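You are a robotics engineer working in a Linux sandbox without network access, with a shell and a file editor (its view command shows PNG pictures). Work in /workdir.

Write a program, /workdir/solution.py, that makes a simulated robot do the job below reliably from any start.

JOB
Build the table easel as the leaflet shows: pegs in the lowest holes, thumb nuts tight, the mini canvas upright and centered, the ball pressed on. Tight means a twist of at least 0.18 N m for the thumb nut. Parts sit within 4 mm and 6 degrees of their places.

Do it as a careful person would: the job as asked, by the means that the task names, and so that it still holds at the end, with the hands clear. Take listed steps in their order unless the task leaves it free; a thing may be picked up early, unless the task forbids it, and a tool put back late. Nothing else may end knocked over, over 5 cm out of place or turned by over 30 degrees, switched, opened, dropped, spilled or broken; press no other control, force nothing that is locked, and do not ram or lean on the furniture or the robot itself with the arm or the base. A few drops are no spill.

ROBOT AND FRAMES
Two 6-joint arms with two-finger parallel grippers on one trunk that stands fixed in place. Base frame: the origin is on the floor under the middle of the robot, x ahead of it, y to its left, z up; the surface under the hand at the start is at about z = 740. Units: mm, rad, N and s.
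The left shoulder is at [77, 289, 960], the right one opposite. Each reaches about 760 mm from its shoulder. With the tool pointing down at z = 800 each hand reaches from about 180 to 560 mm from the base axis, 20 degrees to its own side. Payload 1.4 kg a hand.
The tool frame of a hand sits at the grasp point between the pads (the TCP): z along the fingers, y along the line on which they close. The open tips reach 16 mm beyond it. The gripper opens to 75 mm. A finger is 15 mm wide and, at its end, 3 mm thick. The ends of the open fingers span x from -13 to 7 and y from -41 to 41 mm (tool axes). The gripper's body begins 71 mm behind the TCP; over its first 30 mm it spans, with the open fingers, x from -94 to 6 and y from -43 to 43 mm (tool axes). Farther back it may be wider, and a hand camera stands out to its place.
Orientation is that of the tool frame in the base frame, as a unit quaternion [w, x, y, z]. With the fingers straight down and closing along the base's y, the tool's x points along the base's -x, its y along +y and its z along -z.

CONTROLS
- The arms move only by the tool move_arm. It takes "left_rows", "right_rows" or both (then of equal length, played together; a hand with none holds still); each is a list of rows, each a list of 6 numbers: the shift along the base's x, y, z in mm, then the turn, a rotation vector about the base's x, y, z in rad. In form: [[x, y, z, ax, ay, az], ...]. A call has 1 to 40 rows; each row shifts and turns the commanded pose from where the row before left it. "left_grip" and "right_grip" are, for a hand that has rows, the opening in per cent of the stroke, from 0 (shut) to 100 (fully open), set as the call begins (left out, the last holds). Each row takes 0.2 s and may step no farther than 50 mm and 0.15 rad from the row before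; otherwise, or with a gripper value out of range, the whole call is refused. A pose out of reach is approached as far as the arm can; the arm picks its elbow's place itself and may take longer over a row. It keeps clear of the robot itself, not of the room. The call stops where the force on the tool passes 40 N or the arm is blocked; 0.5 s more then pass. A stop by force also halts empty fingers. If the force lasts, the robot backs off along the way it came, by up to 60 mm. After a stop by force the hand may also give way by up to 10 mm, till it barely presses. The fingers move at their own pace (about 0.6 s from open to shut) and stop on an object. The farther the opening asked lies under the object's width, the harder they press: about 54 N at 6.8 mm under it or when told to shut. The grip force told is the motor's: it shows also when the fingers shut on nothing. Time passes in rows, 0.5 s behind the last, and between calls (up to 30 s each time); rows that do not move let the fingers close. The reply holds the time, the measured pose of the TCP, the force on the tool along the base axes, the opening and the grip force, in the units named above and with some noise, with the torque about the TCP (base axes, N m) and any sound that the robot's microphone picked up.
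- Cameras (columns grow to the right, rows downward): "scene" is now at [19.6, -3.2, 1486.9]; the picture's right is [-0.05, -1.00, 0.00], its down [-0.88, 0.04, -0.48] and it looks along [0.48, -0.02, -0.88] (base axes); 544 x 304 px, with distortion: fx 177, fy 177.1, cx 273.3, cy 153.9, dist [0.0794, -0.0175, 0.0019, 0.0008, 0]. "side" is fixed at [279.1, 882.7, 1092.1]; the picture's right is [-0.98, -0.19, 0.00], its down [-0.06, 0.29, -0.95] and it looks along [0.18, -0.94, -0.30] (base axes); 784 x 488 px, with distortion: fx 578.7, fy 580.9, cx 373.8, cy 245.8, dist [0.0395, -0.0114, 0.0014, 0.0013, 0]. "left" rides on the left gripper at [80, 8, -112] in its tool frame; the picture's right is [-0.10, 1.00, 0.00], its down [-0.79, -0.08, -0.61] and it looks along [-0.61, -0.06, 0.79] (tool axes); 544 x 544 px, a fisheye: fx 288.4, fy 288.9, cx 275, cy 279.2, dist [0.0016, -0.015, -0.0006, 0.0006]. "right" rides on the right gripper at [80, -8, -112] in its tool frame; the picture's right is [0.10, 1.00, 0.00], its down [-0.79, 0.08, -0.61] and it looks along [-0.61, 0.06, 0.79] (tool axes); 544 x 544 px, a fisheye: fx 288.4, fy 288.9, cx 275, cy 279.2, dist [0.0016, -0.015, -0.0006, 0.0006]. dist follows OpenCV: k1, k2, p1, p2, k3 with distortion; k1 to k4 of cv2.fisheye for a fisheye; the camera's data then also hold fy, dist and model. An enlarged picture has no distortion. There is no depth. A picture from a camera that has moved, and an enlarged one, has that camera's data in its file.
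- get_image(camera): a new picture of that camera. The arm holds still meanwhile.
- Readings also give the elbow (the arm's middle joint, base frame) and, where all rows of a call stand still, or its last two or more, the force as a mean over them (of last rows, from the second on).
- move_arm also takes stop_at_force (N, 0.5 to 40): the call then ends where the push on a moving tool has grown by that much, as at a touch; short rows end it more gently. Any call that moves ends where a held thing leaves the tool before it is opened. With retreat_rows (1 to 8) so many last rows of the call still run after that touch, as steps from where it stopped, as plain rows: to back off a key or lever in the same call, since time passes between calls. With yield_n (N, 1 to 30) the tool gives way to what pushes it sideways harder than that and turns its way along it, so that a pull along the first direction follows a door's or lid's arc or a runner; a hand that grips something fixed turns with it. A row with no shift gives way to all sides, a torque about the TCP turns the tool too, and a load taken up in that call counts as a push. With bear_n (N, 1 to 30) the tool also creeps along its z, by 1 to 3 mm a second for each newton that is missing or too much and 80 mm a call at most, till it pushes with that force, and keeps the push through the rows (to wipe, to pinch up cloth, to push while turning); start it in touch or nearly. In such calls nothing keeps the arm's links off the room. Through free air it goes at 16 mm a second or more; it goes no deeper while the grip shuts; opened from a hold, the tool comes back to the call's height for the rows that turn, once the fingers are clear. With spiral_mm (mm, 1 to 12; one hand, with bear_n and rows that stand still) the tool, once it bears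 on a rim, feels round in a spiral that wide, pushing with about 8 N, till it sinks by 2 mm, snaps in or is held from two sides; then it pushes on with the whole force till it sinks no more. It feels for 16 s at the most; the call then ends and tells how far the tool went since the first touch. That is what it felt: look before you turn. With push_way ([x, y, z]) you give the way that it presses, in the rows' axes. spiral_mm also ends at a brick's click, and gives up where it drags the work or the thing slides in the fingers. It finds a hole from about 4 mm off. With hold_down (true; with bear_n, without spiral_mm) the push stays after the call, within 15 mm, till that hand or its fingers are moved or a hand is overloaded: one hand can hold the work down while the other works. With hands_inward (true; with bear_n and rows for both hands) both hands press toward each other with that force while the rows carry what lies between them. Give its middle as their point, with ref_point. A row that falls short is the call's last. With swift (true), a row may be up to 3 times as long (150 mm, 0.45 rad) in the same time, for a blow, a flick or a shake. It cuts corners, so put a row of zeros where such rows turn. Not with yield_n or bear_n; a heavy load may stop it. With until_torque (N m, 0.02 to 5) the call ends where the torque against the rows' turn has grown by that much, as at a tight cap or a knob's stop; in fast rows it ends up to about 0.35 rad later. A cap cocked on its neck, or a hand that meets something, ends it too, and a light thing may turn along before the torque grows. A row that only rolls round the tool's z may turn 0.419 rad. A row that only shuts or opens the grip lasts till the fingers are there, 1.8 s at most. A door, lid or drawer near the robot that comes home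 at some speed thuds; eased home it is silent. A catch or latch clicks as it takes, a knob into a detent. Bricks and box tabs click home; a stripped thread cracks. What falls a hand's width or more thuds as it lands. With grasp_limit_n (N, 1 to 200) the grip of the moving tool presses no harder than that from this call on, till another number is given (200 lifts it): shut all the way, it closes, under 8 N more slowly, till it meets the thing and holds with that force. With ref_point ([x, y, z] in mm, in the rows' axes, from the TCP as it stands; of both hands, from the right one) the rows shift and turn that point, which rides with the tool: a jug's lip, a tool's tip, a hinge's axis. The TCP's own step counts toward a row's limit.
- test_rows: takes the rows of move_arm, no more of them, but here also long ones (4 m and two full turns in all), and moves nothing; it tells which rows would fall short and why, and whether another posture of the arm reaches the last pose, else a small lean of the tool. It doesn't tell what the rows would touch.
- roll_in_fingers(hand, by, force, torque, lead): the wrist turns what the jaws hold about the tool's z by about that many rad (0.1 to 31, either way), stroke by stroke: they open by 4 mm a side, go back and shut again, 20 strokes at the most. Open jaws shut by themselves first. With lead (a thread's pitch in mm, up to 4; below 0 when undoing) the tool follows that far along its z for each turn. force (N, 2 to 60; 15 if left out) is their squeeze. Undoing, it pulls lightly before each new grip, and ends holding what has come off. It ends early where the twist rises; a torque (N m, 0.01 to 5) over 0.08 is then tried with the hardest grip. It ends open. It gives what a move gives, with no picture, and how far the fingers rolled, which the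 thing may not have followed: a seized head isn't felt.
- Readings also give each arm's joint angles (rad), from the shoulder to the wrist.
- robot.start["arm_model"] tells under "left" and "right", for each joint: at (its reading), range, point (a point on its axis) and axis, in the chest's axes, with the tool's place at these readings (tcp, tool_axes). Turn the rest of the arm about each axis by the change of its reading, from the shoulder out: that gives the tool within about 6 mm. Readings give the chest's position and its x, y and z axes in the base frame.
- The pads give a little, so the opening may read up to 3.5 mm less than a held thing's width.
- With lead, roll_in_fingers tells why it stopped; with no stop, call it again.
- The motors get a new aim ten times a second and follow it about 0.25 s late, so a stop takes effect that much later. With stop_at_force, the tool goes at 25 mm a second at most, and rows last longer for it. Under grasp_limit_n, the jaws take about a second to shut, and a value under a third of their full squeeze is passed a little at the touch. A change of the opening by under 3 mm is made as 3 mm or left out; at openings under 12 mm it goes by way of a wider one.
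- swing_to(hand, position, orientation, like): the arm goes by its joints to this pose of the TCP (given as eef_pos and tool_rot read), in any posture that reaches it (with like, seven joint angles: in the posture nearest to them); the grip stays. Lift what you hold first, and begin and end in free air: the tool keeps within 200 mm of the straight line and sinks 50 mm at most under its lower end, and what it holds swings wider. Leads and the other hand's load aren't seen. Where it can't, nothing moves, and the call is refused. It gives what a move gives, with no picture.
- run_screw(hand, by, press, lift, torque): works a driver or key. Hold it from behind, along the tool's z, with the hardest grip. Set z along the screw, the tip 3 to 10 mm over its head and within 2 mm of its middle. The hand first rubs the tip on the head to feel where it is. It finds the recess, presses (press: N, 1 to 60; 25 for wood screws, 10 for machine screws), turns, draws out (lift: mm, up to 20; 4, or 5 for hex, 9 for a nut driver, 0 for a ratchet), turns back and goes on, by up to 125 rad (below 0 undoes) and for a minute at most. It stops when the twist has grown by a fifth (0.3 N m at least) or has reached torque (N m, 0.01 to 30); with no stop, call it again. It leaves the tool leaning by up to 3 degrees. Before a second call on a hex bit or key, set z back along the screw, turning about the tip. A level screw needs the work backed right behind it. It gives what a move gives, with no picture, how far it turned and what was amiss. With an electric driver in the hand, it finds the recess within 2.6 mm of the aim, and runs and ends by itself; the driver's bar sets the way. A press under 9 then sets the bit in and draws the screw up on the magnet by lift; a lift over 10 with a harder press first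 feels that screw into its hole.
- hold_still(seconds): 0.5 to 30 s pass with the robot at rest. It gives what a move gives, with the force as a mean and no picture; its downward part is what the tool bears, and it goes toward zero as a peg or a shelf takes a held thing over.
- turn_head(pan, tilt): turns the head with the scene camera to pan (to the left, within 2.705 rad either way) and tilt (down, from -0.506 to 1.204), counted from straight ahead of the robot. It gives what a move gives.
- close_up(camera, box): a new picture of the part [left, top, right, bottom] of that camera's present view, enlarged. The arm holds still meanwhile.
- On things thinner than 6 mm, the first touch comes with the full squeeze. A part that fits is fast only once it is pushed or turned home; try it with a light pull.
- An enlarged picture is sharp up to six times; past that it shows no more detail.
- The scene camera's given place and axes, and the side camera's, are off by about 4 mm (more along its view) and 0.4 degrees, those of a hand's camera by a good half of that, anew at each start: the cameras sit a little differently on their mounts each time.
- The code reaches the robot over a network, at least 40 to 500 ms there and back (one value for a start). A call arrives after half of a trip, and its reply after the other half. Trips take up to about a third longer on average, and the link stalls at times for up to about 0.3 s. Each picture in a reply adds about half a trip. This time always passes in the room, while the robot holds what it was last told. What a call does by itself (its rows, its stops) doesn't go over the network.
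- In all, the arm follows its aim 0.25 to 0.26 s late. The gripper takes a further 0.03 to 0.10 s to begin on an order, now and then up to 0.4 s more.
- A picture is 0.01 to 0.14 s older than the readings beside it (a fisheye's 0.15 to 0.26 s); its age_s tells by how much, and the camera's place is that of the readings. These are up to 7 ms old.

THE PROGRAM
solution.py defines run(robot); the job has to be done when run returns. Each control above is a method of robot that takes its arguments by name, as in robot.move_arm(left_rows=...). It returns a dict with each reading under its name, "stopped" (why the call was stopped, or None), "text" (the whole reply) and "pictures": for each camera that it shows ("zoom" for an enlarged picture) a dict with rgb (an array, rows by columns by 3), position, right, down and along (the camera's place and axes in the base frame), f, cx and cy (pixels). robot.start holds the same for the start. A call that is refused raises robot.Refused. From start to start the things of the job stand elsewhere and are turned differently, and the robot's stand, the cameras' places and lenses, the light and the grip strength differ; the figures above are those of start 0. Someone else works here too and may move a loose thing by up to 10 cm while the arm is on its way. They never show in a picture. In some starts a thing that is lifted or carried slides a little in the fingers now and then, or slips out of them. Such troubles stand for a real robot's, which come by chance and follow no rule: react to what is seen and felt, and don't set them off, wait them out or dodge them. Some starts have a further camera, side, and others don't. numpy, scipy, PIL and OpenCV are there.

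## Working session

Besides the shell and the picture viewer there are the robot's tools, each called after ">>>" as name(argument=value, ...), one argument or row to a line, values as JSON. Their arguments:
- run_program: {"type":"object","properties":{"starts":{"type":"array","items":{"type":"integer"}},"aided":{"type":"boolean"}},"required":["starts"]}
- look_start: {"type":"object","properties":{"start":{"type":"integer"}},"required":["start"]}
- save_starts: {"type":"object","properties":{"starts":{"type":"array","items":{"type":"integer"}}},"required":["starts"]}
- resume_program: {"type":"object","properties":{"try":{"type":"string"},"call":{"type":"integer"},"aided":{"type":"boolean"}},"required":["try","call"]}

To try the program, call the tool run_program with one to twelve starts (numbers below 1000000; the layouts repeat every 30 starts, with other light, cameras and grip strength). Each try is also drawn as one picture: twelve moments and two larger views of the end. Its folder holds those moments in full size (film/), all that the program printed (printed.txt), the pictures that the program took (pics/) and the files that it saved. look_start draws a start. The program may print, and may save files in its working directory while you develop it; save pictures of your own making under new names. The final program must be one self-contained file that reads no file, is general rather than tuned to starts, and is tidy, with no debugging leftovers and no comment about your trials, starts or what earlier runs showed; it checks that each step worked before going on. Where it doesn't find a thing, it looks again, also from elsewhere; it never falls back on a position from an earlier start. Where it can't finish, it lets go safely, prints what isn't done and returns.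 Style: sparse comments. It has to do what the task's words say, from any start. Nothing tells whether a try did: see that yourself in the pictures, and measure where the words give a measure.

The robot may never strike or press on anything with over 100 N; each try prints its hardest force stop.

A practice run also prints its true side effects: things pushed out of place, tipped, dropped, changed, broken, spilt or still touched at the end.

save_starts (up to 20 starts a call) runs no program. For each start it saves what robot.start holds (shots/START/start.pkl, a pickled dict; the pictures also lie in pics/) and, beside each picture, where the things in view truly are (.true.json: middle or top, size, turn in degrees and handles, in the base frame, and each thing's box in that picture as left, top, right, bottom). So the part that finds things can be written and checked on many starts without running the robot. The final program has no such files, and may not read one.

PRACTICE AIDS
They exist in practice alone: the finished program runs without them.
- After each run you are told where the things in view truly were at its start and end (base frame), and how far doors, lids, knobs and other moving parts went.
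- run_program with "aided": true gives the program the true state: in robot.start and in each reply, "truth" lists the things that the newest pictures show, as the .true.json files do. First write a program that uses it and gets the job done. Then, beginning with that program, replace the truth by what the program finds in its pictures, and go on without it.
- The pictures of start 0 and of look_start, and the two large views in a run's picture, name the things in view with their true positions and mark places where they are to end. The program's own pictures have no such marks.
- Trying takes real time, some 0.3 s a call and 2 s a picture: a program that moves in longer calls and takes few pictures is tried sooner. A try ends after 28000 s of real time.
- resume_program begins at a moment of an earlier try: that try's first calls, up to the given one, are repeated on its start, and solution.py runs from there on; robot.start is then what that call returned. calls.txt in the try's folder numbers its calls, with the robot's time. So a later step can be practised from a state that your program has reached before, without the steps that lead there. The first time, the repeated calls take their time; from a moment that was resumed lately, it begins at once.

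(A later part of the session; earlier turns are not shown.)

```bash
cd /workdir && cat src/f_*.py src/g_*.py
```

```text
# ---------------------------------------------------------------- fitting shapes to pictures

class Node:
    """A frame hung on a parent. play (6 x k) spans its uncertain shift and turn about `pivot`, in its own axes."""

    def __init__(self, T, parent=None, shape=None, play=None, pivot=None):
        self.T, self.parent, self.shape = np.array(T, float), parent, shape
        self.loosen(play, pivot)

    def loosen(self, play=None, pivot=None):
        play = np.zeros(6) if play is None else np.asarray(play, float)
        if play.ndim == 1:
            play = np.diag(play * MM_DEG)[:, play > 0]
        self.play, self.pivot = play, np.zeros(3) if pivot is None else np.asarray(pivot, float)
        self.x = np.zeros(play.shape[1])
        return self

    def local(self):
        if not self.x.size:
            return self.T
        d = self.play @ self.x
        R = rot(d[3:])
        return self.T @ pose(d[:3] + self.pivot - R @ self.pivot, R)

    def world(self):
        return self.local() if self.parent is None else self.parent.world() @ self.local()

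    def ancestry(self):
        return [self] + ([] if self.parent is None else self.parent.ancestry())

    def put(self, T, parent=None, play=None):
        self.T, self.parent = np.array(T, float), parent
        return self.loosen(play, None if self.shape is None else self.shape.centre)


def first_hit(bodies, C, rays):
    """What rays from the camera C meet first: distance, normal (camera axes) and tint."""
    dist, normal, tint = np.full(len(rays), np.inf), np.zeros((len(rays), 3)), np.full(len(rays), GREY)
    for body in bodies:
        M = inv(body.world()) @ C
        own = rays @ M[:3, :3].T
        to = body.shape.centre - M[:3, 3]
        k = np.flatnonzero(to @ to - np.maximum(own @ to, 0) ** 2 < body.shape.radius ** 2)
        if k.size:
            d, n, t = body.shape.cast(M[:3, 3], own[k])
            closer = d < dist[k]
            k = k[closer]
            dist[k], normal[k], tint[k] = d[closer], n[closer] @ M[:3, :3], t[closer]
    return dist, normal, tint


class Trace:
    """Points on the visible edges of one body in one view, and the picture's edges near each of them."""

    def __init__(self, view, body, bodies, reach, most=420):
        self.view, self.body, self.hung_on = view, body, body.ancestry() + view.node.ancestry()
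        shape, C = body.shape, view.node.world()
        M = inv(C) @ body.world()
        a, b = shape.verts[shape.edges[:, 0]], shape.verts[shape.edges[:, 1]]
        to_eye = inv(M)[:3, 3] - (a + b) / 2
        to_eye /= norm(to_eye, axis=1, keepdims=True)
        facing = np.einsum("ijk,ik->ij", shape.sides, to_eye)
        fronts = (facing > 0).sum(1)
        live = np.where(shape.kinds == RIM, facing[:, 0] > 0.15, np.where(shape.kinds == SHARP, fronts > 0, fronts == 1))
        e = np.flatnonzero(live)
        steps = np.maximum(1, (norm(b[e] - a[e], axis=1) / 0.5).astype(int))
        part = (np.arange(steps.sum()) - np.repeat(np.cumsum(steps) - steps, steps) + 0.5) / np.repeat(steps, steps)
        e, steps = np.repeat(e, steps), np.repeat(steps, steps)
        P = a[e] + (b[e] - a[e]) * part[:, None]
        Pc = apply(M, P)
        uv = view.pixels(Pc)
        along = view.pixels(apply(M, P + (b[e] - a[e]) / steps[:, None])) - uv
        length = norm(along, axis=1)
        ok = (Pc[:, 2] > 0.35 * norm(Pc, axis=1)) & (uv > 4).all(1) & (uv < (view.w - 5, view.h - 5)).all(1)
        run = np.cumsum(length * ok)
        self.pace = max(2.5, run[-1] / most) if run.size else 2.5
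        k = np.flatnonzero(np.diff(np.floor(run / self.pace), prepend=0) > 0)
        e, P, Pc, uv, part = e[k], P[k], Pc[k], uv[k], part[k]
        along = along[k] / length[k, None]
        across = along[:, ::-1] * (-1, 1)

        depth = norm(Pc, axis=1)
        rays = np.vstack([Pc / depth[:, None], view.rays(uv - 1.2 * across), view.rays(uv + 1.2 * across)])
        dist, normal, tint = (v.reshape(3, len(P), *v.shape[1:]) for v in first_hit(bodies, C, rays))
        rim = shape.kinds[e] == RIM
        self.colour = CHROMA[tint[2]] - CHROMA[tint[1]]
        self.shade = (tint[1] == BLACK) * 1.0 - (tint[2] == BLACK)
        inward = view.pixels(apply(M, P + 0.1 * shape.sides[e, 1])) - uv
        self.shade[rim] = -np.sign((inward * across).sum(1))[rim]
        self.colour[rim] = 0
        crease = (normal[1] * normal[2]).sum(1) < 0.85
        step = np.abs(np.minimum(dist[1], 1e4) - np.minimum(dist[2], 1e4)) > 6 + 8 * depth / view.f[0]
        self.worth = np.where(rim | (tint[1] != tint[2]), 1.0, np.where(crease, 0.6, 0.3 * step))
        clear = (dist[0] > depth - 0.8) & (np.minimum(dist[1], dist[2]) > depth - 3 - 10 * depth / view.f[0])
        k = np.flatnonzero(clear & (self.worth > 0))
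        self.edge, self.part, self.P, self.uv, self.across = e[k], part[k], P[k], uv[k], across[k]
        self.colour, self.shade, self.worth = self.colour[k], self.shade[k], self.worth[k]
        self.scale = view.f[0] / depth[k]
        self.at, self.score = np.zeros((len(k), 5)), np.zeros((len(k), 5))
        if k.size:
            self._search(along[k], reach)

    def _search(self, along, reach):
        s = np.arange(-2 * int(reach + 4), 2 * int(reach + 4) + 1) * 0.5
        path = self.uv[:, None] + s[None, :, None] * self.across[:, None]
        rgb = sum(cv2.remap(self.view.smooth, (path + t * along[:, None]).astype(np.float32), None, cv2.INTER_LINEAR,
                            borderMode=cv2.BORDER_REPLICATE) for t in (-1.3, 0, 1.3)) / 3
        slope = norm(ndimage.gaussian_filter1d(rgb, 1.5, axis=1, order=1), axis=2)
        total = rgb.sum(2) + 24
        chroma = np.stack([rgb[..., 0] - rgb[..., 2], rgb[..., 0] - rgb[..., 1]], -1) / total[..., None]
        d_light = np.log(np.roll(total, -3, 1) / np.roll(total, 3, 1))
        d_chroma = np.roll(chroma, -4, 1) - np.roll(chroma, 4, 1)
        size = (self.colour ** 2).sum(1)[:, None]
        match = (d_chroma * self.colour[:, None]).sum(2) / np.maximum(size, 1e-6)
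        plain = np.where(self.shade[:, None] == 0, np.abs(d_light) / 0.2, d_light * self.shade[:, None] / 0.3)
        plain = np.clip(plain, 0, 1)
        score = np.where(size > 0.02, np.clip(2.0 * match, 0, 1) * 0.85 + 0.15 * plain * (match > -0.1), 0.8 * plain)
        left, right = np.roll(slope, 1, 1), np.roll(slope, -1, 1)
        peak = (slope > left) & (slope >= right) & (slope > 0.7) & (np.abs(s) <= reach)
        score = score * peak * np.sqrt(slope / ndimage.maximum_filter1d(slope + 1e-6, 9, axis=1))
        best = np.argsort(-score * (1 - 0.3 * np.abs(s) / reach), axis=1)[:, :5]
        fine = s + 0.25 * (left - right) / np.minimum(left - 2 * slope + right, -1e-6)
        self.at, self.score = np.take_along_axis(fine, best, 1), np.take_along_axis(score, best, 1)

    def offsets(self):
        M = inv(self.view.node.world()) @ self.body.world()
        return ((self.view.pixels(apply(M, self.P)) - self.uv) * self.across).sum(1)


class Fit:
    """Moves the loose nodes until the targets' edges lie on the edges in the views."""

    def __init__(self, views, targets, others=(), reach=6.0, rounds=3):
        bodies = list(targets) + [b for b in others if b not in targets]
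        chained = [n for b in list(targets) + [v.node for v in views] for n in b.ancestry()]
        self.nodes = [n for n in dict.fromkeys(chained) if n.x.size]
        self.cuts = np.cumsum([0] + [n.x.size for n in self.nodes])
        self.cov = np.eye(self.cuts[-1])
        for i in range(rounds):
            self.traces = []
            for v in views:
                for b in targets:
                    far = norm(apply(b.world(), b.shape.centre) - v.node.world()[:3, 3])
                    span = float(np.clip(reach * 0.35 ** i * v.f[0] / far, 3, 60))
                    t = Trace(v, b, bodies, span)
                    t.span = span
                    if len(t.P):
                        self.traces.append(t)
            if self.traces:
                self._solve(i == 0)

    def _put(self, x):
        for n, a, b in zip(self.nodes, self.cuts, self.cuts[1:]):
            n.x = x[a:b].copy()

    def _solve(self, wide):
        def stack(f):
            return np.concatenate([f(t) for t in self.traces])

        x0 = np.concatenate([np.zeros(0)] + [n.x for n in self.nodes])
        at, score, worth = stack(lambda t: t.at), stack(lambda t: t.score), stack(lambda t: t.worth)
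        span = stack(lambda t: np.full(len(t.P), t.span))
        floor = stack(lambda t: np.maximum(0.6, 0.14 * t.scale))
        weight = worth * stack(lambda t: np.minimum(1.0, t.pace / t.scale / 3) * 0.5)
        J = np.zeros((len(at), len(x0)))
        for node, first in zip(self.nodes, self.cuts):
            for i in range(node.x.size):
                node.x[i] += 1e-3
                J[:, first + i] = stack(lambda t: t.offsets() * 1e3 if node in t.hung_on else np.zeros(len(t.P)))
                node.x[i] -= 1e-3

        def agreement(d, sigma):
            r = at - (J @ d)[:, None]
            return r, score * np.exp(-0.5 * (r / sigma[:, None]) ** 2)

        def settle(d, spreads):
            H = np.eye(len(x0))
            for spread in spreads:
                sigma = np.maximum(span * spread, floor)
                r, p = agreement(d, sigma)
                p = p / (p.sum(1, keepdims=True) + 0.15) * (weight / sigma ** 2)[:, None]
                H = (J.T * p.sum(1)) @ J + np.eye(len(x0))
                d = d + np.linalg.solve(H, J.T @ (p * r).sum(1) - x0 - d)
            merit = 2 * weight @ agreement(d, 1.5 * floor)[1].max(1, initial=0) - 0.5 * (x0 + d) @ (x0 + d)
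            return merit, d, H

        tries = [settle(np.zeros(len(x0)), np.geomspace(top, 0.02, 14)) for top in (0.6, 0.3, 0.12)]
        if wide and len(x0):
            rng = np.random.default_rng(0)
            seeds = rng.normal(size=(200, len(x0))) * rng.uniform(0.3, 1.5, (200, 1))
            seeds /= np.maximum(1, np.sqrt(((seeds @ J.T / span) ** 2).mean(1)) / 0.6)[:, None]
            rank = [weight @ agreement(d, np.maximum(0.15 * span, floor))[1].max(1) for d in seeds]
            tries += [settle(seeds[i], np.geomspace(0.2, 0.02, 12)) for i in np.argsort(rank)[-8:]]
        _, d, H = max(tries, key=lambda t: t[0])
        self._put(x0 + d)
        self.cov = np.linalg.inv(H)
        hit, i = agreement(d, 1.8 * floor)[1].max(1, initial=0), 0
        for t in self.traces:
            t.hit, i = hit[i:i + len(t.P)], i + len(t.P)

    def quality(self, body, longest=np.inf):
        """The share of a body's expected edges, up to some length, that were found."""
        found = expected = 0.0
        for t in self.traces:
            if t.body is body:
                ends = body.shape.verts[body.shape.edges[t.edge]]
                w = t.worth ** 2 * t.pace * (norm(ends[:, 0] - ends[:, 1], axis=1) < longest)
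                found, expected = found + w @ np.minimum(t.hit / 0.6, 1), expected + w.sum()
        return found / (expected + 8)

    def likeness(self, body):
        """A quality that gives holes and ends more say, to tell a part from its mirror image."""
        return self.quality(body) + 0.5 * self.quality(body, 26)

    def own_cov(self, node):
        a = self.cuts[self.nodes.index(node)]
        return self.cov[a:a + node.x.size, a:a + node.x.size]

    def keep(self, node):
        """Makes the fitted pose, and what is left of its uncertainty, the node's new starting point."""
        play = node.play @ np.linalg.cholesky(self.own_cov(node))
        node.T = node.local()
        node.loosen(play, node.pivot)

    def spread(self, f):
        """The covariance of a vector function of the nodes' poses."""
        x0 = np.concatenate([np.zeros(0)] + [n.x for n in self.nodes])
        f0, G = f(), []
        for i in range(len(x0)):
            self._put(x0 + 1e-3 * np.eye(len(x0))[i])
            G.append((f() - f0) * 1e3)
        self._put(x0)
        G = np.array(G).reshape(len(x0), len(f0))
        return G.T @ self.cov @ G


# ---------------------------------------------------------------- an arm and the errors of its readings

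# Shift and turn of the arm's foot and of its tool, joint offsets, and joint sag per N m.
ERROR_MEAN = np.r_[np.zeros(18), np.array([0, 0.03, 0.02, 0.33, 1.1, 0]) * DEG]
ERROR_SPREAD = np.r_[(12, 6, 6, 1, 1.5, 1.5) * MM_DEG, (1.3, 1.3, 1.3, 0.3, 0.3, 1) * MM_DEG,
                     np.array([1.3, 1, 0.7, 4.5, 1.3, 1.3, 0, 0.03, 0.04, 0.12, 0.25, 0]) * DEG]
SCATTER = np.diag(((0.6, 0.6, 0.6, 0.12, 0.12, 0.15) * MM_DEG) ** 2)
BACKLASH = 0.11 * DEG
LINK_WEIGHTS = np.array([14.4, 9.6, 4.6, 3.9, 6.9])
PARKED = np.array([-0.7, 0, 1.5, 1.4, 1.57, 0])
STILL = [0.0] * 6
OCTAHEDRON = np.vstack([np.eye(3), -np.eye(3)])


def weight_torques(hand, q):
    P, A, T = chain(hand, q)
    centres = np.concatenate([(P[..., 1:4, :] + P[..., 2:5, :]) / 2, P[..., 4:5, :], apply(T, [(-40, 0, -80)])], -2)
    carried = np.triu(np.ones((6, 5)), -1) * LINK_WEIGHTS
    lever = (carried @ centres - carried.sum(1)[:, None] * P) / 1000
    return lever[..., 0] * A[..., 1] - lever[..., 1] * A[..., 0]


class Arm:
    """Moves one arm in true coordinates; its error model is learnt from what its camera sees."""

    def __init__(self, robot, hand):
        self.robot, self.hand = robot, hand
        self.x, self.cov, self.sightings = np.zeros(24), np.eye(24), []
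        self.foot, self.tip, self.offset, self.sag = self._unpack(self.x)
        self.bias, self.bias_at, self.slack, self.q_read = np.zeros(6), np.zeros(6), 0.0, None
        self.tool, self.held = Node(np.eye(4)), None
        self.fingers, self.body = Node(np.eye(4), self.tool), Node(np.eye(4), self.tool, HAND_BODY)
        self.take(robot.start)
        self.aim, self.aim_votes = self.read, 5
        self.full_view = View(robot.start["pictures"][hand])
        self.told_mount = inv(self.read) @ self.full_view.T
        self.lens = self.full_view.node = Node(self.told_mount, self.tool, play=[1.5, 1.5, 2.5, 0.25, 0.25, 0.25])

    def _unpack(self, x):
        p, root = ERROR_MEAN + ERROR_SPREAD * x, shift(60, 300 * SIDE[self.hand], 960)
        return root @ pose(p[:3], rot(p[3:6])) @ inv(root), pose(p[6:9], rot(p[9:12])), p[12:18], p[18:]

    def model(self, q_read, x):
        foot, tip, offset, sag = self._unpack(x)
        return foot @ chain(self.hand, q_read + offset + sag * weight_torques(self.hand, q_read))[2] @ tip

    def slopes(self, q_read):
        T = self.model(q_read, self.x)
        return np.stack([gap_between(T, self.model(q_read, self.x + 1e-3 * e)) * 1e3 for e in np.eye(24)], -1)

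    def links(self, q):
        P, A, T = chain(self.hand, q)
        return apply(self.foot, P), A @ self.foot[:3, :3].T, self.foot @ T @ self.tip

    def joints(self, T):
        """True joint angles for true tool poses, and the room left to the limits."""
        return joints_for(self.hand, inv(self.foot) @ T @ inv(self.tip), self.offset)

    def _bias(self, q):
        return self.bias * math.exp(-((q - self.bias_at) ** 2).sum() / 0.5)

    def _locate(self):
        self.q = self.q_read + self.offset + self.sag * weight_torques(self.hand, self.q_read)
        self.q[0] += self.slack
        self.T = stepped(self.links(self.q)[2], self._bias(self.q))
        self.tool.put(self.T)

    def _read_at(self, T):
        q = joints_for(self.hand, T)[0]
        if self.q_read is not None:
            self.slack = float(np.clip(self.slack - (q[0] - self.q_read[0]), -BACKLASH, BACKLASH))
        self.read, self.q_read = T, q
        self._locate()

    def take(self, reply):
        self._read_at(from_reading(reply[self.hand + "_eef_pos"], reply[self.hand + "_tool_rot"]))
        self.gap = reply[self.hand + "_finger_gap"]
        self.stopped = reply["stopped"] or ("out of reach" if "out of reach" in reply["text"] else None)
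        self.force = np.array(reply.get(self.hand + "_mean force", reply[self.hand + "_wrist_force"]))
        self.fingers.shape = finger_shape(self.gap)
        return reply

    def snap(self, points=None):
        """A picture from the hand, enlarged around the given points; the tool is left loose for fitting."""
        if points is None:
            view = View(self.robot.get_image(camera=self.hand)["pictures"][self.hand])
        else:
            box = self.full_view.box_around(apply(inv(self.lens.world()), points))
            view = View(self.robot.close_up(camera=self.hand, box=box)["pictures"]["zoom"])
        self._read_at(view.T @ inv(self.told_mount))
        view.node = self.lens
        self.loosen()
        return view

    def loosen(self):
        J, own = self.slopes(self._q_taut()), np.kron(np.eye(2), self.T[:3, :3].T)
        self.tool.put(self.T, play=own @ np.linalg.cholesky(J @ self.cov @ J.T + 2 * SCATTER))

    def _q_taut(self):
        return self.q_read + self.slack * np.eye(6)[0]

    def learn(self, fit, lasting=True):
        """Takes over the tool pose found by a fit, and refines the error model with it."""
        T, tool = self.tool.world(), self.tool
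        if lasting:
            inverse = np.linalg.inv(fit.own_cov(tool))
            spread = np.linalg.inv(inverse - 0.98 * np.eye(6))
            play = np.kron(np.eye(2), tool.T[:3, :3]) @ tool.play
            weight = np.linalg.inv(np.linalg.cholesky(play @ spread @ play.T + SCATTER))
            self.sightings.append((self._q_taut(), stepped(tool.T, play @ spread @ inverse @ tool.x), weight))
            self._refit()
        self.bias = np.zeros(6)
        self._locate()
        self.bias, self.bias_at = gap_between(self.T, T), self.q
        self._locate()

    def _refit(self):
        q, seen, weight = (np.array(v) for v in zip(*self.sightings))
        for _ in range(3):
            r = (weight @ gap_between(self.model(q, self.x), seen)[..., None])[..., 0]
            trust = 1 / np.sqrt(1 + (r ** 2).sum(1) / 30)
            trust[-1] = max(trust[-1], len(q) < 4)
            J, r = (weight @ self.slopes(q) * trust[:, None, None]).reshape(-1, 24), (r * trust[:, None]).ravel()
            self.cov = np.linalg.inv(J.T @ J + np.eye(24))
            self.x = self.x + self.cov @ (J.T @ r - self.x)
        self.foot, self.tip, self.offset, self.sag = self._unpack(self.x)

    def _rows(self, qs):
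        q_read = qs - self.offset - self.sag * weight_torques(self.hand, qs - self.offset)
        slack, last = self.slack, self.q[0]
        for q, row in zip(qs, q_read):
            slack, last = float(np.clip(slack - 2 * (q[0] - last), -BACKLASH, BACKLASH)), q[0]
            row[0] -= slack
        poses = np.concatenate([self.aim[None], chain(self.hand, q_read)[2]])
        rows = []
        for d in gap_between(poses[:-1], poses[1:]):
            n = int(max(norm(d[:3]) / 45, norm(d[3:]) / 0.14)) + 1
            rows += [list(d / n)] * n
        return rows

    def play(self, rows, gap=None, trust=0.15, pushing=None, **options):
        """Runs rows and tracks where the command brings the arm to rest.

        trust is the weight of the last reading, which tells nothing along a direction of pushing.
        """
        if gap is not None:
            options[self.hand + "_grip"] = float(np.clip(gap / 0.75, 0, 100))
        for i in range(0, len(rows), 40):
            reply = self.take(self.robot.move_arm(**{self.hand + "_rows": rows[i:i + 40]}, **options))
            if self.stopped or "bear_n" in options:
                self.lose_aim()
                return reply
            for row in rows[i:i + 40]:
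                self.aim = stepped(self.aim, np.array(row))
        if trust and np.any(rows):
            self.aim_votes += 1
            d = gap_between(self.aim, self.read)
            if pushing is not None:
                d[:3] -= (d[:3] @ pushing) * pushing
            self.aim = stepped(self.aim, d * max(trust, 1 / self.aim_votes))
        return reply

    def lose_aim(self):
        self.aim, self.aim_votes = self.read, 0

    def follow(self, corners, gap=None):
        qs, last = [], self.q
        for q in corners:
            n = int(np.abs(q - last).max() / 0.07) + 2
            ease = np.linspace(0, 1, n + 1)[1:]
            qs += [last + (q - last) * (0.5 * t + 0.5 * t * t * (3 - 2 * t)) for t in ease] + [q]
            last = q
        return self.play(self._rows(np.array(qs)) + [STILL], gap)

    def trace(self, poses, rest=2, wait=0, **options):
        """Moves through true tool poses, with rows of standing still before and after."""
        poses = np.array([stepped(P, -self._bias(q)) for P, q in zip(poses, self.joints(poses)[0])])
        return self.play([STILL] * wait + self._rows(self.joints(poses)[0]) + [STILL] * rest, **options)

    def slide(self, T, step=12.0, rest=2, **options):
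        d = gap_between(self.T, T)
        return self.trace(line(self.T, T, int(max(norm(d[:3]), 300 * norm(d[3:])) / step) + 1)[1:], rest, **options)

    def set_gap(self, gap, **options):
        return self.play([STILL] * 4, gap, **options)
```

```bash
cd /workdir && cat src/h_*.py src/i_*.py
```

```text
# ---------------------------------------------------------------- room to move

FAR = 45.0
PLATFORM = Node(np.eye(4), shape=Shape(BLACK).box((-100, 170), (-440, 440), (790, 860))
                .box((-80, 40), (-50, 50), (860, 1600)).done())
LIMB_RADII = np.r_[np.full(6, 55.0), np.linspace(52, 42, 7), 38, 38]
BULK_POINTS = np.array([(-44, 0, -130), (-44, 0, -70), (-10, 0, -15), (88, 0, -117), (35, 0, -122)], float)
BULK_RADII = np.array([45.0, 72, 52, 26, 22])


def limb_balls(arm, P, A):
    upper, fore = np.linspace(0, 1, 7)[:6, None], np.linspace(0, 1, 7)[:, None]
    return np.concatenate([P[:, 1:2] * (1 - upper) + P[:, 2:3] * upper, P[:, 2:3] * (1 - fore) + P[:, 3:4] * fore,
                           P[:, 4:5], P[:, 4:5] + 60 * SIDE[arm.hand] * A[:, 4:5]], 1)


def ball_gaps(a, ra, b, rb):
    return (norm(a[:, :, None] - b[:, None], axis=-1) - ra[:, None] - rb).min((1, 2))


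def cloud_gaps(points, radii, T, bodies):
    """The least distance between the bodies and a cloud of balls carried along the poses T."""
    best, middle = np.full(len(T), FAR), (points.min(0) + points.max(0)) / 2
    size, centres = (norm(points - middle, axis=1) + radii).max(), apply(T, [middle])[:, 0]
    for body in bodies:
        back, shape = inv(body.world()), body.shape
        c = apply(back, centres)
        near = np.flatnonzero(norm(np.maximum(0, np.maximum(shape.low - c, c - shape.high)), axis=1) < size + FAR)
        if near.size:
            own = apply(back @ T[near], points)
            boxed = np.maximum(shape.low - own, own - shape.high)
            boxed = np.maximum(np.maximum(boxed[..., 0], boxed[..., 1]), boxed[..., 2]) - radii
            i, j = np.nonzero(boxed < FAR)
            if i.size:
                exact = np.maximum(shape.distance(own[i, j]) - radii[j], boxed[i, j])
                np.minimum.at(best, near[i], exact)
    return best


def table_gaps(points, radii, T):
    return (T[:, 2, :3] @ points.T - radii).min(1) + T[:, 2, 3] - TABLE


def hand_gaps(T, gap, bodies, tip_grace=0.0):
    points = HAND_POINTS + np.outer(HAND_SLIDE * gap, EY)
    best = cloud_gaps(points, HAND_RADII, T, bodies)
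    return np.minimum(best, table_gaps(points, HAND_RADII - tip_grace * (points[:, 2] > -12), T))


def part_gaps(kind, T, bodies, table=True):
    points = CLOUDS[kind]
    best = cloud_gaps(points, np.zeros(len(points)), T, bodies)
    return np.minimum(best, table_gaps(points, 0, T)) if table else best


class Space:
    """What one arm has to keep clear of, as it is now or with the given opening and load."""

    def __init__(self, arm, other, bodies, gap, load=None, other_q=None):
        self.arm, self.gap, self.load = arm, gap, load
        self.bodies = [b for b in bodies if b is not arm.held] + [PLATFORM]
        self.other = None
        if other is not None:
            P, A, T = other.links(other.q[None] if other_q is None else other_q)
            self.other = np.concatenate([limb_balls(other, P, A), apply(T, BULK_POINTS)], 1).reshape(1, -1, 3)
            self.other_radii = np.tile(np.r_[LIMB_RADII, BULK_RADII], len(T)) + 15

    def limbs(self, q):
        P, A, T = self.arm.links(q)
        balls, bulk = limb_balls(self.arm, P, A), apply(T, BULK_POINTS)
        best = np.minimum((balls[..., 2] - LIMB_RADII).min(1) - TABLE,
                          ball_gaps(bulk, BULK_RADII, balls[:, :10], LIMB_RADII[:10]))
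        for body in self.bodies:
            own = apply(inv(body.world()), balls[:, 3:])
            boxed = norm(np.maximum(0, np.maximum(body.shape.low - own, own - body.shape.high)), axis=-1)
            if (boxed - LIMB_RADII[3:]).min() < FAR:
                exact = np.maximum(body.shape.distance(own.reshape(-1, 3)).reshape(boxed.shape), boxed)
                best = np.minimum(best, (exact - LIMB_RADII[3:]).min(1))
        if self.other is not None:
            best = np.minimum(best, ball_gaps(np.concatenate([balls, bulk], 1), np.r_[LIMB_RADII, BULK_RADII],
                                              self.other, self.other_radii))
        if self.load is not None:
            points = apply(T @ self.load[1], CLOUDS[self.load[0]][::6])
            best = np.minimum(best, ball_gaps(points, np.zeros(points.shape[1]), balls[:, :13], LIMB_RADII[:13]))
            if self.other is not None:
                best = np.minimum(best, ball_gaps(points, np.zeros(points.shape[1]), self.other, self.other_radii))
        return best

    def gaps(self, q):
        T = self.arm.links(q)[2]
        best = np.minimum(self.limbs(q), hand_gaps(T, self.gap, self.bodies))
        if self.load is not None:
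            best = np.minimum(best, part_gaps(self.load[0], T @ self.load[1], self.bodies))
        return best

    def route(self, goal, margin=25.0, effort=400):
        """Corners of a joint path to the goal; the margin shrinks only near its two ends."""
        ends = np.array([self.arm.q, goal])
        spare = self.gaps(ends) - 1.5

        def free(a, b):
            q = a + (b - a) * np.linspace(0, 1, int(np.abs(b - a).max() / 0.03) + 2)[1:, None]
            need = np.minimum(margin, (spare + 70 * norm(q[:, None] - ends, axis=-1)).min(1))
            return all((self.gaps(q[k::4]) >= need[k::4]).all() for k in (2, 0, 1, 3) if k < len(q))

        if free(*ends):
            return [goal]
        rng = np.random.default_rng(0)
        low, high = Q_LOW + self.arm.offset + 0.08, Q_HIGH + self.arm.offset - 0.08
        low[2] = 0.55
        trees = [[(ends[0], None)], [(ends[1], None)]]
        for i in range(effort):
            side = i % 2
            aim = ends[0] + rng.uniform() * (goal - ends[0]) + rng.normal(size=6) * rng.uniform(0.15, 0.9)
            aim[1] -= 0.25 * rng.uniform()
            aim = np.clip(aim, low, high)
            twig = min(trees[side], key=lambda t: norm(t[0] - aim))
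            aim = twig[0] + (aim - twig[0]) * min(1.0, rng.uniform(0.3, 1.5) / norm(aim - twig[0]))
            if not free(twig[0], aim):
                continue
            trees[side].append((aim, twig))
            meet = min(trees[1 - side], key=lambda t: norm(t[0] - aim))
            if free(aim, meet[0]):
                halves = [[], []]
                for half, twig in ((halves[side], trees[side][-1]), (halves[1 - side], meet)):
                    while twig is not None:
                        half.append(twig[0])
                        twig = twig[1]
                corners, path = halves[0][::-1] + halves[1], [0]
                while path[-1] < len(corners) - 1:
                    at = path[-1]
                    path.append(next(j for j in range(len(corners) - 1, at, -1)
                                     if j == at + 1 or free(corners[at], corners[j])))
                return [corners[j] for j in path[1:]]
        return None


# ---------------------------------------------------------------- where parts are held and where they go

PAD = 8.0
ALL_ROUND = [rot(EZ * a) @ EY for a in np.arange(12) * math.pi / 12]

# Pad point, closing direction, width and dislike, all in the part's own axes.
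GRIPS = {
    "base": [(apply(BEAM, (x, 0, -9)), BEAM[:3, 1], 34, abs(x) / 30) for x in (-35, 0, 35)]
    + [((k * 94, 15, 13), EX, 22, 4) for k in (-1, 1)] + [((0, 68.5, 12), EY, 22, 4)],
    "upright": [((0, 0, z), y, 16, (z - 72) / 60) for z in (72, 95, 125) for y in (EX, EY)],
    "peg": [((0, 0, z), y, 14, 0) for z in (3, 6.5) for y in ALL_ROUND[::2]] + [((0, 0, 19), EZ, 38, 3)],
    "ledge": [((x, 0, 12), EY, 56, (x / 36) ** 2) for x in (-90, -44, 0, 44, 90)]
    + [((x, 15, 10), EZ, 20, 2) for x in (-40, 0, 40)],
    "rail": [((x, 0, 8), y, w, abs(x) / 30) for x in (-55, -25, 0, 25, 55) for y, w in ((EY, 29), (EZ, 16))],
    "nut": [((0, 0, 11), y, 26, 0) for y in ALL_ROUND] + [((0, 0, 7), EZ, 14, 2)],
    "mast": [((0, 0, z), y, w, abs(z - 128) / 60) for z in (128, 185, 210) for y, w in ((EX, 22), (EY, 12))],
    "canvas": [((x, 0, 133), EY, 18, abs(x) / 35) for x in (-80, -55, -33, 0, 33, 55, 80)],
    "clamp": [((0, y, 19), EX, 50, (y / 24) ** 2) for y in (-23, -12, 0, 12, 23)]
    + [((x, 0, 19), EY, 58, 1 + abs(x) / 18) for x in (-18, 0, 18)] + [((0, -12, 17), EZ, 20, 2)],
    "ball": [((0, 0, 11), y, 26, 0) for y in ALL_ROUND],
}


def grips_for(thing, rough):
    """Tool poses in the part's axes as the fingers come in and once they are shut, with widths and dislikes."""
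    T = thing.world()
    down, found = -T[2, :3], []
    skews, pitches = [(0, 0)], np.arange(-8, 9) * 7.5
    if rough:
        pitches = np.r_[pitches, np.outer((-1, 1), (41, 47.5, 50, 55)).ravel()]
        skews += [(k * a, 0) for k in (-1, 1) for a in (12, 24, 32, 40)[:4 if thing.kind == "canvas" else 2]]
        skews += [(0, k * 22) for k in (-1, 1) if thing.kind != "canvas"]
    for point, y, width, dislike in GRIPS[thing.kind]:
        if abs(down @ y) > 0.3:
            continue
        z = unit(down - (down @ y) * np.asarray(y))
        for pitch in pitches * DEG:
            for k in (-1, 1):
                shut = frame(point, rot(np.asarray(y) * pitch) @ z, k * np.asarray(y))
                for lean, twist in skews:
                    skew = pose(R=rot(np.cross(y, z) * lean * DEG) @ rot(z * twist * DEG))
                    coming = shift(*point) @ skew @ inv(shift(*point)) @ shut
                    found.append((coming, shut, width, dislike + abs(pitch) + (abs(lean) + abs(twist)) / 5))
    if not found:
        raise Trouble(f"the {thing.kind} lies so that it can't be taken")
    coming, shut, width, dislike = (np.array(v) for v in zip(*found))
    tips = [(x, y, PAD) for x in (-6, 6) for y in (-1, 1)] * np.c_[np.ones(len(width)), width / 2 + 6,
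                                                                   np.ones(len(width))][:, None]
    lowest = apply(T @ coming, tips)[..., 2].min(1) - TABLE
    back = np.maximum(0, 2 - lowest) / np.maximum(-(T @ coming)[:, 2, 2], 0.1)
    for G in (coming, shut):
        G[:, :3, 3] -= G[:, :3, 2] * (PAD + back[:, None])
    rest = HAND_POINTS[:, 2] < -12
    ok = (back < 9) & (table_gaps(HAND_POINTS[rest], HAND_RADII[rest], T @ coming) > 3)
    return coming[ok], shut[ok], width[ok], (dislike + back / 4)[ok]


CAPTURE = dict(upright=1.7, peg=1.3, ledge=2, rail=1.1, nut=1, mast=2.5, canvas=1.6, clamp=2, ball=1.2)


class Seat:
    """A part's place on the easel: its equivalent poses in the beam's axes, and the straight way in.

    mouths are the distances from the seat at which its leading point (beam axes, when seated) enters something;
    play is how loosely it sits, about that point.
    """

    def __init__(self, kind, T, turns, lead, mouths, play, travel=None, out=EZ, side=0):
        self.kind, self.lead, self.mouths, self.play = kind, np.array(lead, float), mouths, play
        self.travel, self.out, self.side, self.capture = travel or mouths[0], out, side, CAPTURE[kind]
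        self.span = 110 if kind in ("ledge", "rail", "canvas") else 0
        self.poses = np.array([T @ turn(EZ, 2 * math.pi * i / turns) for i in range(turns)])
        self.ways = np.stack([moved(self.poses, out * s) for s in np.linspace(0, self.travel + 8, 4)], 1)


def easel_seats():
    hole, shoulder, stud, dowel = (z - SOCKET_DEPTH for z in (42, 148.4, 176, 256))
    ledge, rail_top, foot = hole + 7, shoulder + 16, -SOCKET_DEPTH
    sides = list(enumerate((-SOCKET_X, SOCKET_X)))
    return ([Seat("upright", shift(x, 0, foot), 2, (x, 0, foot), [SOCKET_DEPTH], (0.15, 0.15, 0.4, 0.7, 0.7, 1), side=i)
             for i, x in sides]
            + [Seat("peg", shift(x, -21.2, hole) @ turn(EX, -math.pi / 2), 36, (x, 16.8, hole), [24.8],
                    (0.3, 0.3, 1.5, 1.5, 1.5, 0), out=-EY, side=i) for i, x in sides]
            + [Seat("ledge", shift(0, -LEDGE_HOLES, ledge), 1, (0, 0, ledge), [shoulder - ledge],
                    (0.7, 0.7, 0.7, 2.5, 0.4, 0.5), stud - ledge),
               Seat("rail", shift(0, 0, shoulder), 2, (0, 0, shoulder), [stud - shoulder], (1.2, 1.5, 0.4, 1, 0.3, 0.7))]
            + [Seat("nut", shift(x, 0, rail_top), 24, (x, 0, rail_top), [stud - rail_top], (1, 1.5, 1.5, 1, 1, 0), side=i)
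               for i, x in sides]
            + [Seat("mast", shift(0, 0, foot), 2, (0, 0, foot), [z - foot for z in (rail_top, ledge + 20, 0)],
                    (0.2, 0.2, 0.5, 0.6, 0.5, 0.8)),
               Seat("canvas", shift(0, -24.5, ledge + 12), 1, (0, -24.5, ledge + 12), [8], (2, 1.5, 0.6, 2, 0.3, 0.7)),
               Seat("clamp", shift(0, -CLAMP_HOLE, ledge + 155), 1, (0, 0, ledge + 162), [dowel - 8.5 - ledge - 162, 7],
                    (1.5, 2, 1.5, 2, 1, 2), dowel - ledge - 155),
               Seat("ball", shift(0, 0, dowel - 8.5), 24, (0, 0, dowel - 8.5), [8.5], (1.5, 2, 1.5, 0, 0, 0))])


SEATS = easel_seats()


# ---------------------------------------------------------------- finding things on the table

CELL, CORNER = 1.5, np.array([120.0, -620.0])
GROUND = np.dstack(np.meshgrid(CORNER[0] + CELL * np.arange(560), CORNER[1] + CELL * np.arange(940), TABLE,
                               indexing="ij")).astype(np.float32)
HUES = {WOOD: (8, 28), BRASS: (8, 29), BROWN: (28, 39), RED: (39, 62), BLUE: (-178, -145)}
KIT = dict(base=1, ledge=1, rail=1, clamp=1, upright=2, mast=1, nut=2, ball=1, peg=2, block=1, canvas=1)

# The turns in which each part can rest on the table, the usual one first.
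AS_IS, OVER, ON_BACK, ON_FRONT = (turn(EX, a * DEG) for a in (0, 180, -90, 90))
ON_SIDE = turn(EY, 90 * DEG)
RESTS = dict(upright=[ON_BACK, ON_SIDE], peg=[ON_BACK, AS_IS], ledge=[AS_IS, OVER, ON_BACK, ON_FRONT],
             rail=[AS_IS, ON_BACK], nut=[AS_IS, OVER, ON_BACK], mast=[ON_BACK, ON_SIDE], canvas=[AS_IS, ON_BACK, ON_FRONT],
             clamp=[AS_IS, OVER, ON_BACK, ON_FRONT, ON_SIDE, OVER @ ON_SIDE])


def resting(kind):
    turns = RESTS.get(kind, [AS_IS])
    return [shift(z=TABLE - apply(R, SHAPES[kind].verts)[:, 2].min() * (kind != "base")) @ R for R in turns]


def grown(mask, cells):
    return cv2.dilate(mask.astype(np.uint8), cv2.getStructuringElement(cv2.MORPH_ELLIPSE, (2 * cells + 1,) * 2)) > 0


def closed(mask, cells):
    return ~grown(~grown(mask, cells), cells)


class Plot:
    """Pictures from one camera position, laid flat on the table and sorted by colour."""

    def __init__(self, views):
        self.views, self.eye = views, views[0].node.world()[:3, 3]
        rgb, self.unknown = np.zeros(GROUND.shape, np.float32), np.ones(GROUND.shape[:2], bool)
        for view in views:
            own = apply(inv(view.node.world()), GROUND.reshape(-1, 3)).reshape(GROUND.shape)
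            uv = view.pixels(own).astype(np.float32)
            inside = ((uv > 0) & (uv < (view.w - 1, view.h - 1))).all(2) & (own[..., 2] > 0.3 * norm(own, axis=2))
            rgb[inside] = cv2.remap(view.smooth, uv, None, cv2.INTER_LINEAR)[inside]
            self.unknown &= ~inside
        middle = ~self.unknown & (np.abs(GROUND[..., 0] - 470) < 160) & (np.abs(GROUND[..., 1] - 100) < 500)
        dull = rgb[middle & (np.ptp(rgb, axis=2) < 0.25 * rgb.max(2)) & (rgb.max(2) > 50)]
        rgb = cv2.GaussianBlur(rgb, (3, 3), 0.6) / (np.median(dull, 0) if len(dull) else 120)
        a, b = ((rgb[..., 0] - rgb[..., k]) / (rgb.sum(2) + 0.2) for k in (2, 1))
        vivid, hue, light = np.hypot(a, b), np.arctan2(b, a) / DEG, rgb.mean(2)
        self.tinted = {t: (vivid > 0.11) & (hue > low) & (hue < high) for t, (low, high) in HUES.items()}
        self.tinted[WHITE] = (vivid < 0.11) & (light > 1.33)
        self.tinted[BLACK] = light < 0.33
        self.grey = (vivid < 0.045) & (light > 0.78) & (light < 1.25)

    def cells(self, points):
        """Where points show on the plot, as column and row."""
        scale = (self.eye[2] - TABLE) / np.maximum(self.eye[2] - points[..., 2:], 20)
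        return ((self.eye[:2] + (points[..., :2] - self.eye[:2]) * scale - CORNER) / CELL)[..., ::-1]

    def outline(self, hulls, T, size=GROUND.shape[:2], origin=0, step=1):
        mask = np.zeros(size, np.uint8)
        for hull in hulls:
            corners = ((self.cells(apply(T, hull)) - origin) / step * 8).round().astype(np.int32)
            cv2.fillConvexPoly(mask, cv2.convexHull(corners), 1, shift=3)
        return mask > 0

    def cover(self, body, margin=2):
        self.unknown |= grown(self.outline(body.shape.hulls, body.world()), margin)

    def table_limits(self):
        """The x of the table's near edge, and the y of its right and left edges."""
        def run_end(share, start, way):
            bare = np.r_[share[start::way], 0] > 0.12
            return start + way * bare.argmin()

        near = run_end(self.grey[:, 180:720].mean(1), 230, -1)
        across = self.grey[near + 6:near + 260].mean(0)
        return CORNER[0] + CELL * near, *(CORNER[1] + CELL * run_end(across, 420, way) for way in (-1, 1))

    def leaflet(self):
        """A wedge behind the lower edge of the large white sheet."""
        _, labels, stats, _ = cv2.connectedComponentsWithStats(closed(self.tinted[WHITE] & ~self.unknown, 2).astype(np.uint8))
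        if len(stats) < 2 or stats[1:, 4].max() < 2500:
            return None
        hull = cv2.convexHull(np.argwhere(labels == 1 + stats[1:, 4].argmax()).astype(np.int32))
        corners = CORNER + CELL * cv2.approxPolyDP(hull, 6, True)[:, 0]
        a, b = max(zip(corners, np.roll(corners, 1, 0)), key=lambda e: abs(e[0][1] - e[1][1]) - 0.8 * (e[0][0] + e[1][0]))
        along = unit(np.r_[b - a, 0])
        back = np.cross(along, EZ) * np.sign(along[1])
        ends = [np.r_[p, TABLE] + along * k for p, k in ((a, -12), (b, 12))]
        return Node(np.eye(4), shape=Shape(WHITE).solid([p + back * d + EZ * z for p in ends
                                                         for d, z in ((-3, 0), (135, 275), (230, 0))]).done())

    def matches(self, hulls, rest, patch):
        """Poses in which the hulls' outline agrees with the patch, with scores of up to 1, the best first."""
        patch = closed(patch & ~self.unknown, 2)
        points = np.vstack(hulls)
        centre = (points.min(0) + points.max(0)) / 2
        radius, height = norm(points - centre, axis=1).max(), apply(rest, centre)[2]
        rest = moved(rest, -apply(rest, centre) * (1, 1, 0))
        step, found = 2 if radius > 60 else 1, []
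        layers = [np.where(self.unknown, 0, np.where(patch, 1, np.where(self.tinted[BLACK], 0.3, -1))), patch]
        layers = [cv2.blur(m.astype(np.float32), (step, step))[::step, ::step] for m in layers]
        area = self.outline(hulls, shift(450) @ rest).sum()
        _, _, stats, middles = cv2.connectedComponentsWithStats(patch.astype(np.uint8))
        blobs = np.flatnonzero(stats[1:, 4] > 0.3 * area) + 1
        for i in sorted(blobs, key=lambda i: abs(math.log(stats[i, 4] / area)))[:5]:
            xy = self.eye[:2] + (CORNER + CELL * middles[i, ::-1] - self.eye[:2]) * (self.eye[2] - height) / (
                self.eye[2] - TABLE)
            for yaw in np.linspace(0, 2 * math.pi, int(np.clip(radius / 4, 6, 30)) * 4, endpoint=False):
                found.append(self._slide(hulls, shift(*xy) @ turn(EZ, yaw) @ rest, height, layers, stats[i], step))
            if max(score for score, _ in found) > 0.8:
                break
        return sorted(found, key=lambda f: -f[0])

    def _slide(self, hulls, T, height, layers, stats, step):
        """Slides one outline over one blob."""
        spread = self.cells(apply(T, np.vstack(hulls))) / step
        origin = np.floor(spread.min(0)) - 4
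        size = np.minimum(np.ceil(spread.max(0)) + 5 - origin, 500).astype(int)
        body = self.outline(hulls, T, size[::-1], origin * step, step)
        ring = grown(body, 4 // step + 1) & ~grown(body, 1)
        spare = np.maximum(size - stats[2:4] // step, 0) + 3
        low, span = stats[:2] // step - spare, stats[2:4] // step + 2 * spare
        window = np.float32([[1, 0, -low[0]], [0, 1, -low[1]]])
        inside, around = (cv2.matchTemplate(cv2.warpAffine(layer, window, tuple(span)), np.float32(m), cv2.TM_CCORR) / max(1, m.sum())
                          for layer, m in zip(layers, (body, ring)))
        _, score, _, at = cv2.minMaxLoc(inside - 0.8 * around)
        d = (low + at - origin)[::-1] * step * CELL * (self.eye[2] - height) / (self.eye[2] - TABLE)
        return score, moved(T, (*d, 0))

    def find(self, kind, others):
        """The best likeness of a part among the patches that nothing explains yet, checked against the edges."""
        shape, tried = SHAPES[kind], []
        hulls = [h for h, tint in zip(shape.hulls, shape.tints) if tint == shape.tint]
        patch = self.tinted[shape.tint] | (self.tinted[BLUE] | self.tinted[BLACK]) * (kind == "canvas")
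        for i, rest in enumerate(resting(kind)):
            found, poses = self.matches(hulls, rest, patch), []
            for score, T in found:
                if score > max(0.35, found[0][0] - 0.15) and len(poses) < 4 and not any(alike(kind, T, P) for P in poses):
                    poses.append(T)
                    thing = new_thing(kind, T, 3, 350 / shape.radius)
                    Fit(self.views, [thing], others, 9, 1)
                    fit = Fit(self.views, [thing], others, 4, 2)
                    log("   try", kind, i, round(score, 2), T[:2, 3], round(yaw_of(T) / DEG), round(fit.likeness(thing), 2))
                    if fit.quality(thing) > 0.5:
                        tried.append((fit.likeness(thing) + score / 2 + 0.06 * (i == 0), thing))
        if tried:
            return new_thing(kind, max(tried, key=lambda t: t[0])[1].world(), 4, 0.7)
        return None

    def share(self, body, mask):
        """How much of the body's outline is in the mask."""
        return mask[self.outline(body.shape.hulls, body.world())].mean()


def alike(kind, A, B):
    """Whether two poses of a part differ by little, or only by a turn that leaves it the same."""
    if norm(apply(A, SHAPES[kind].centre) - apply(B, SHAPES[kind].centre)) > 12:
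        return False
    same = (A[:3, :3] * B[:3, :3]).sum(0)
    same[0] = abs(same[0]) if kind in ("rail", "block", "upright", "mast") else same[0]
    return same[2] > 0.85 and (kind in ("peg", "nut", "ball") or same[0] > 0.85)
```

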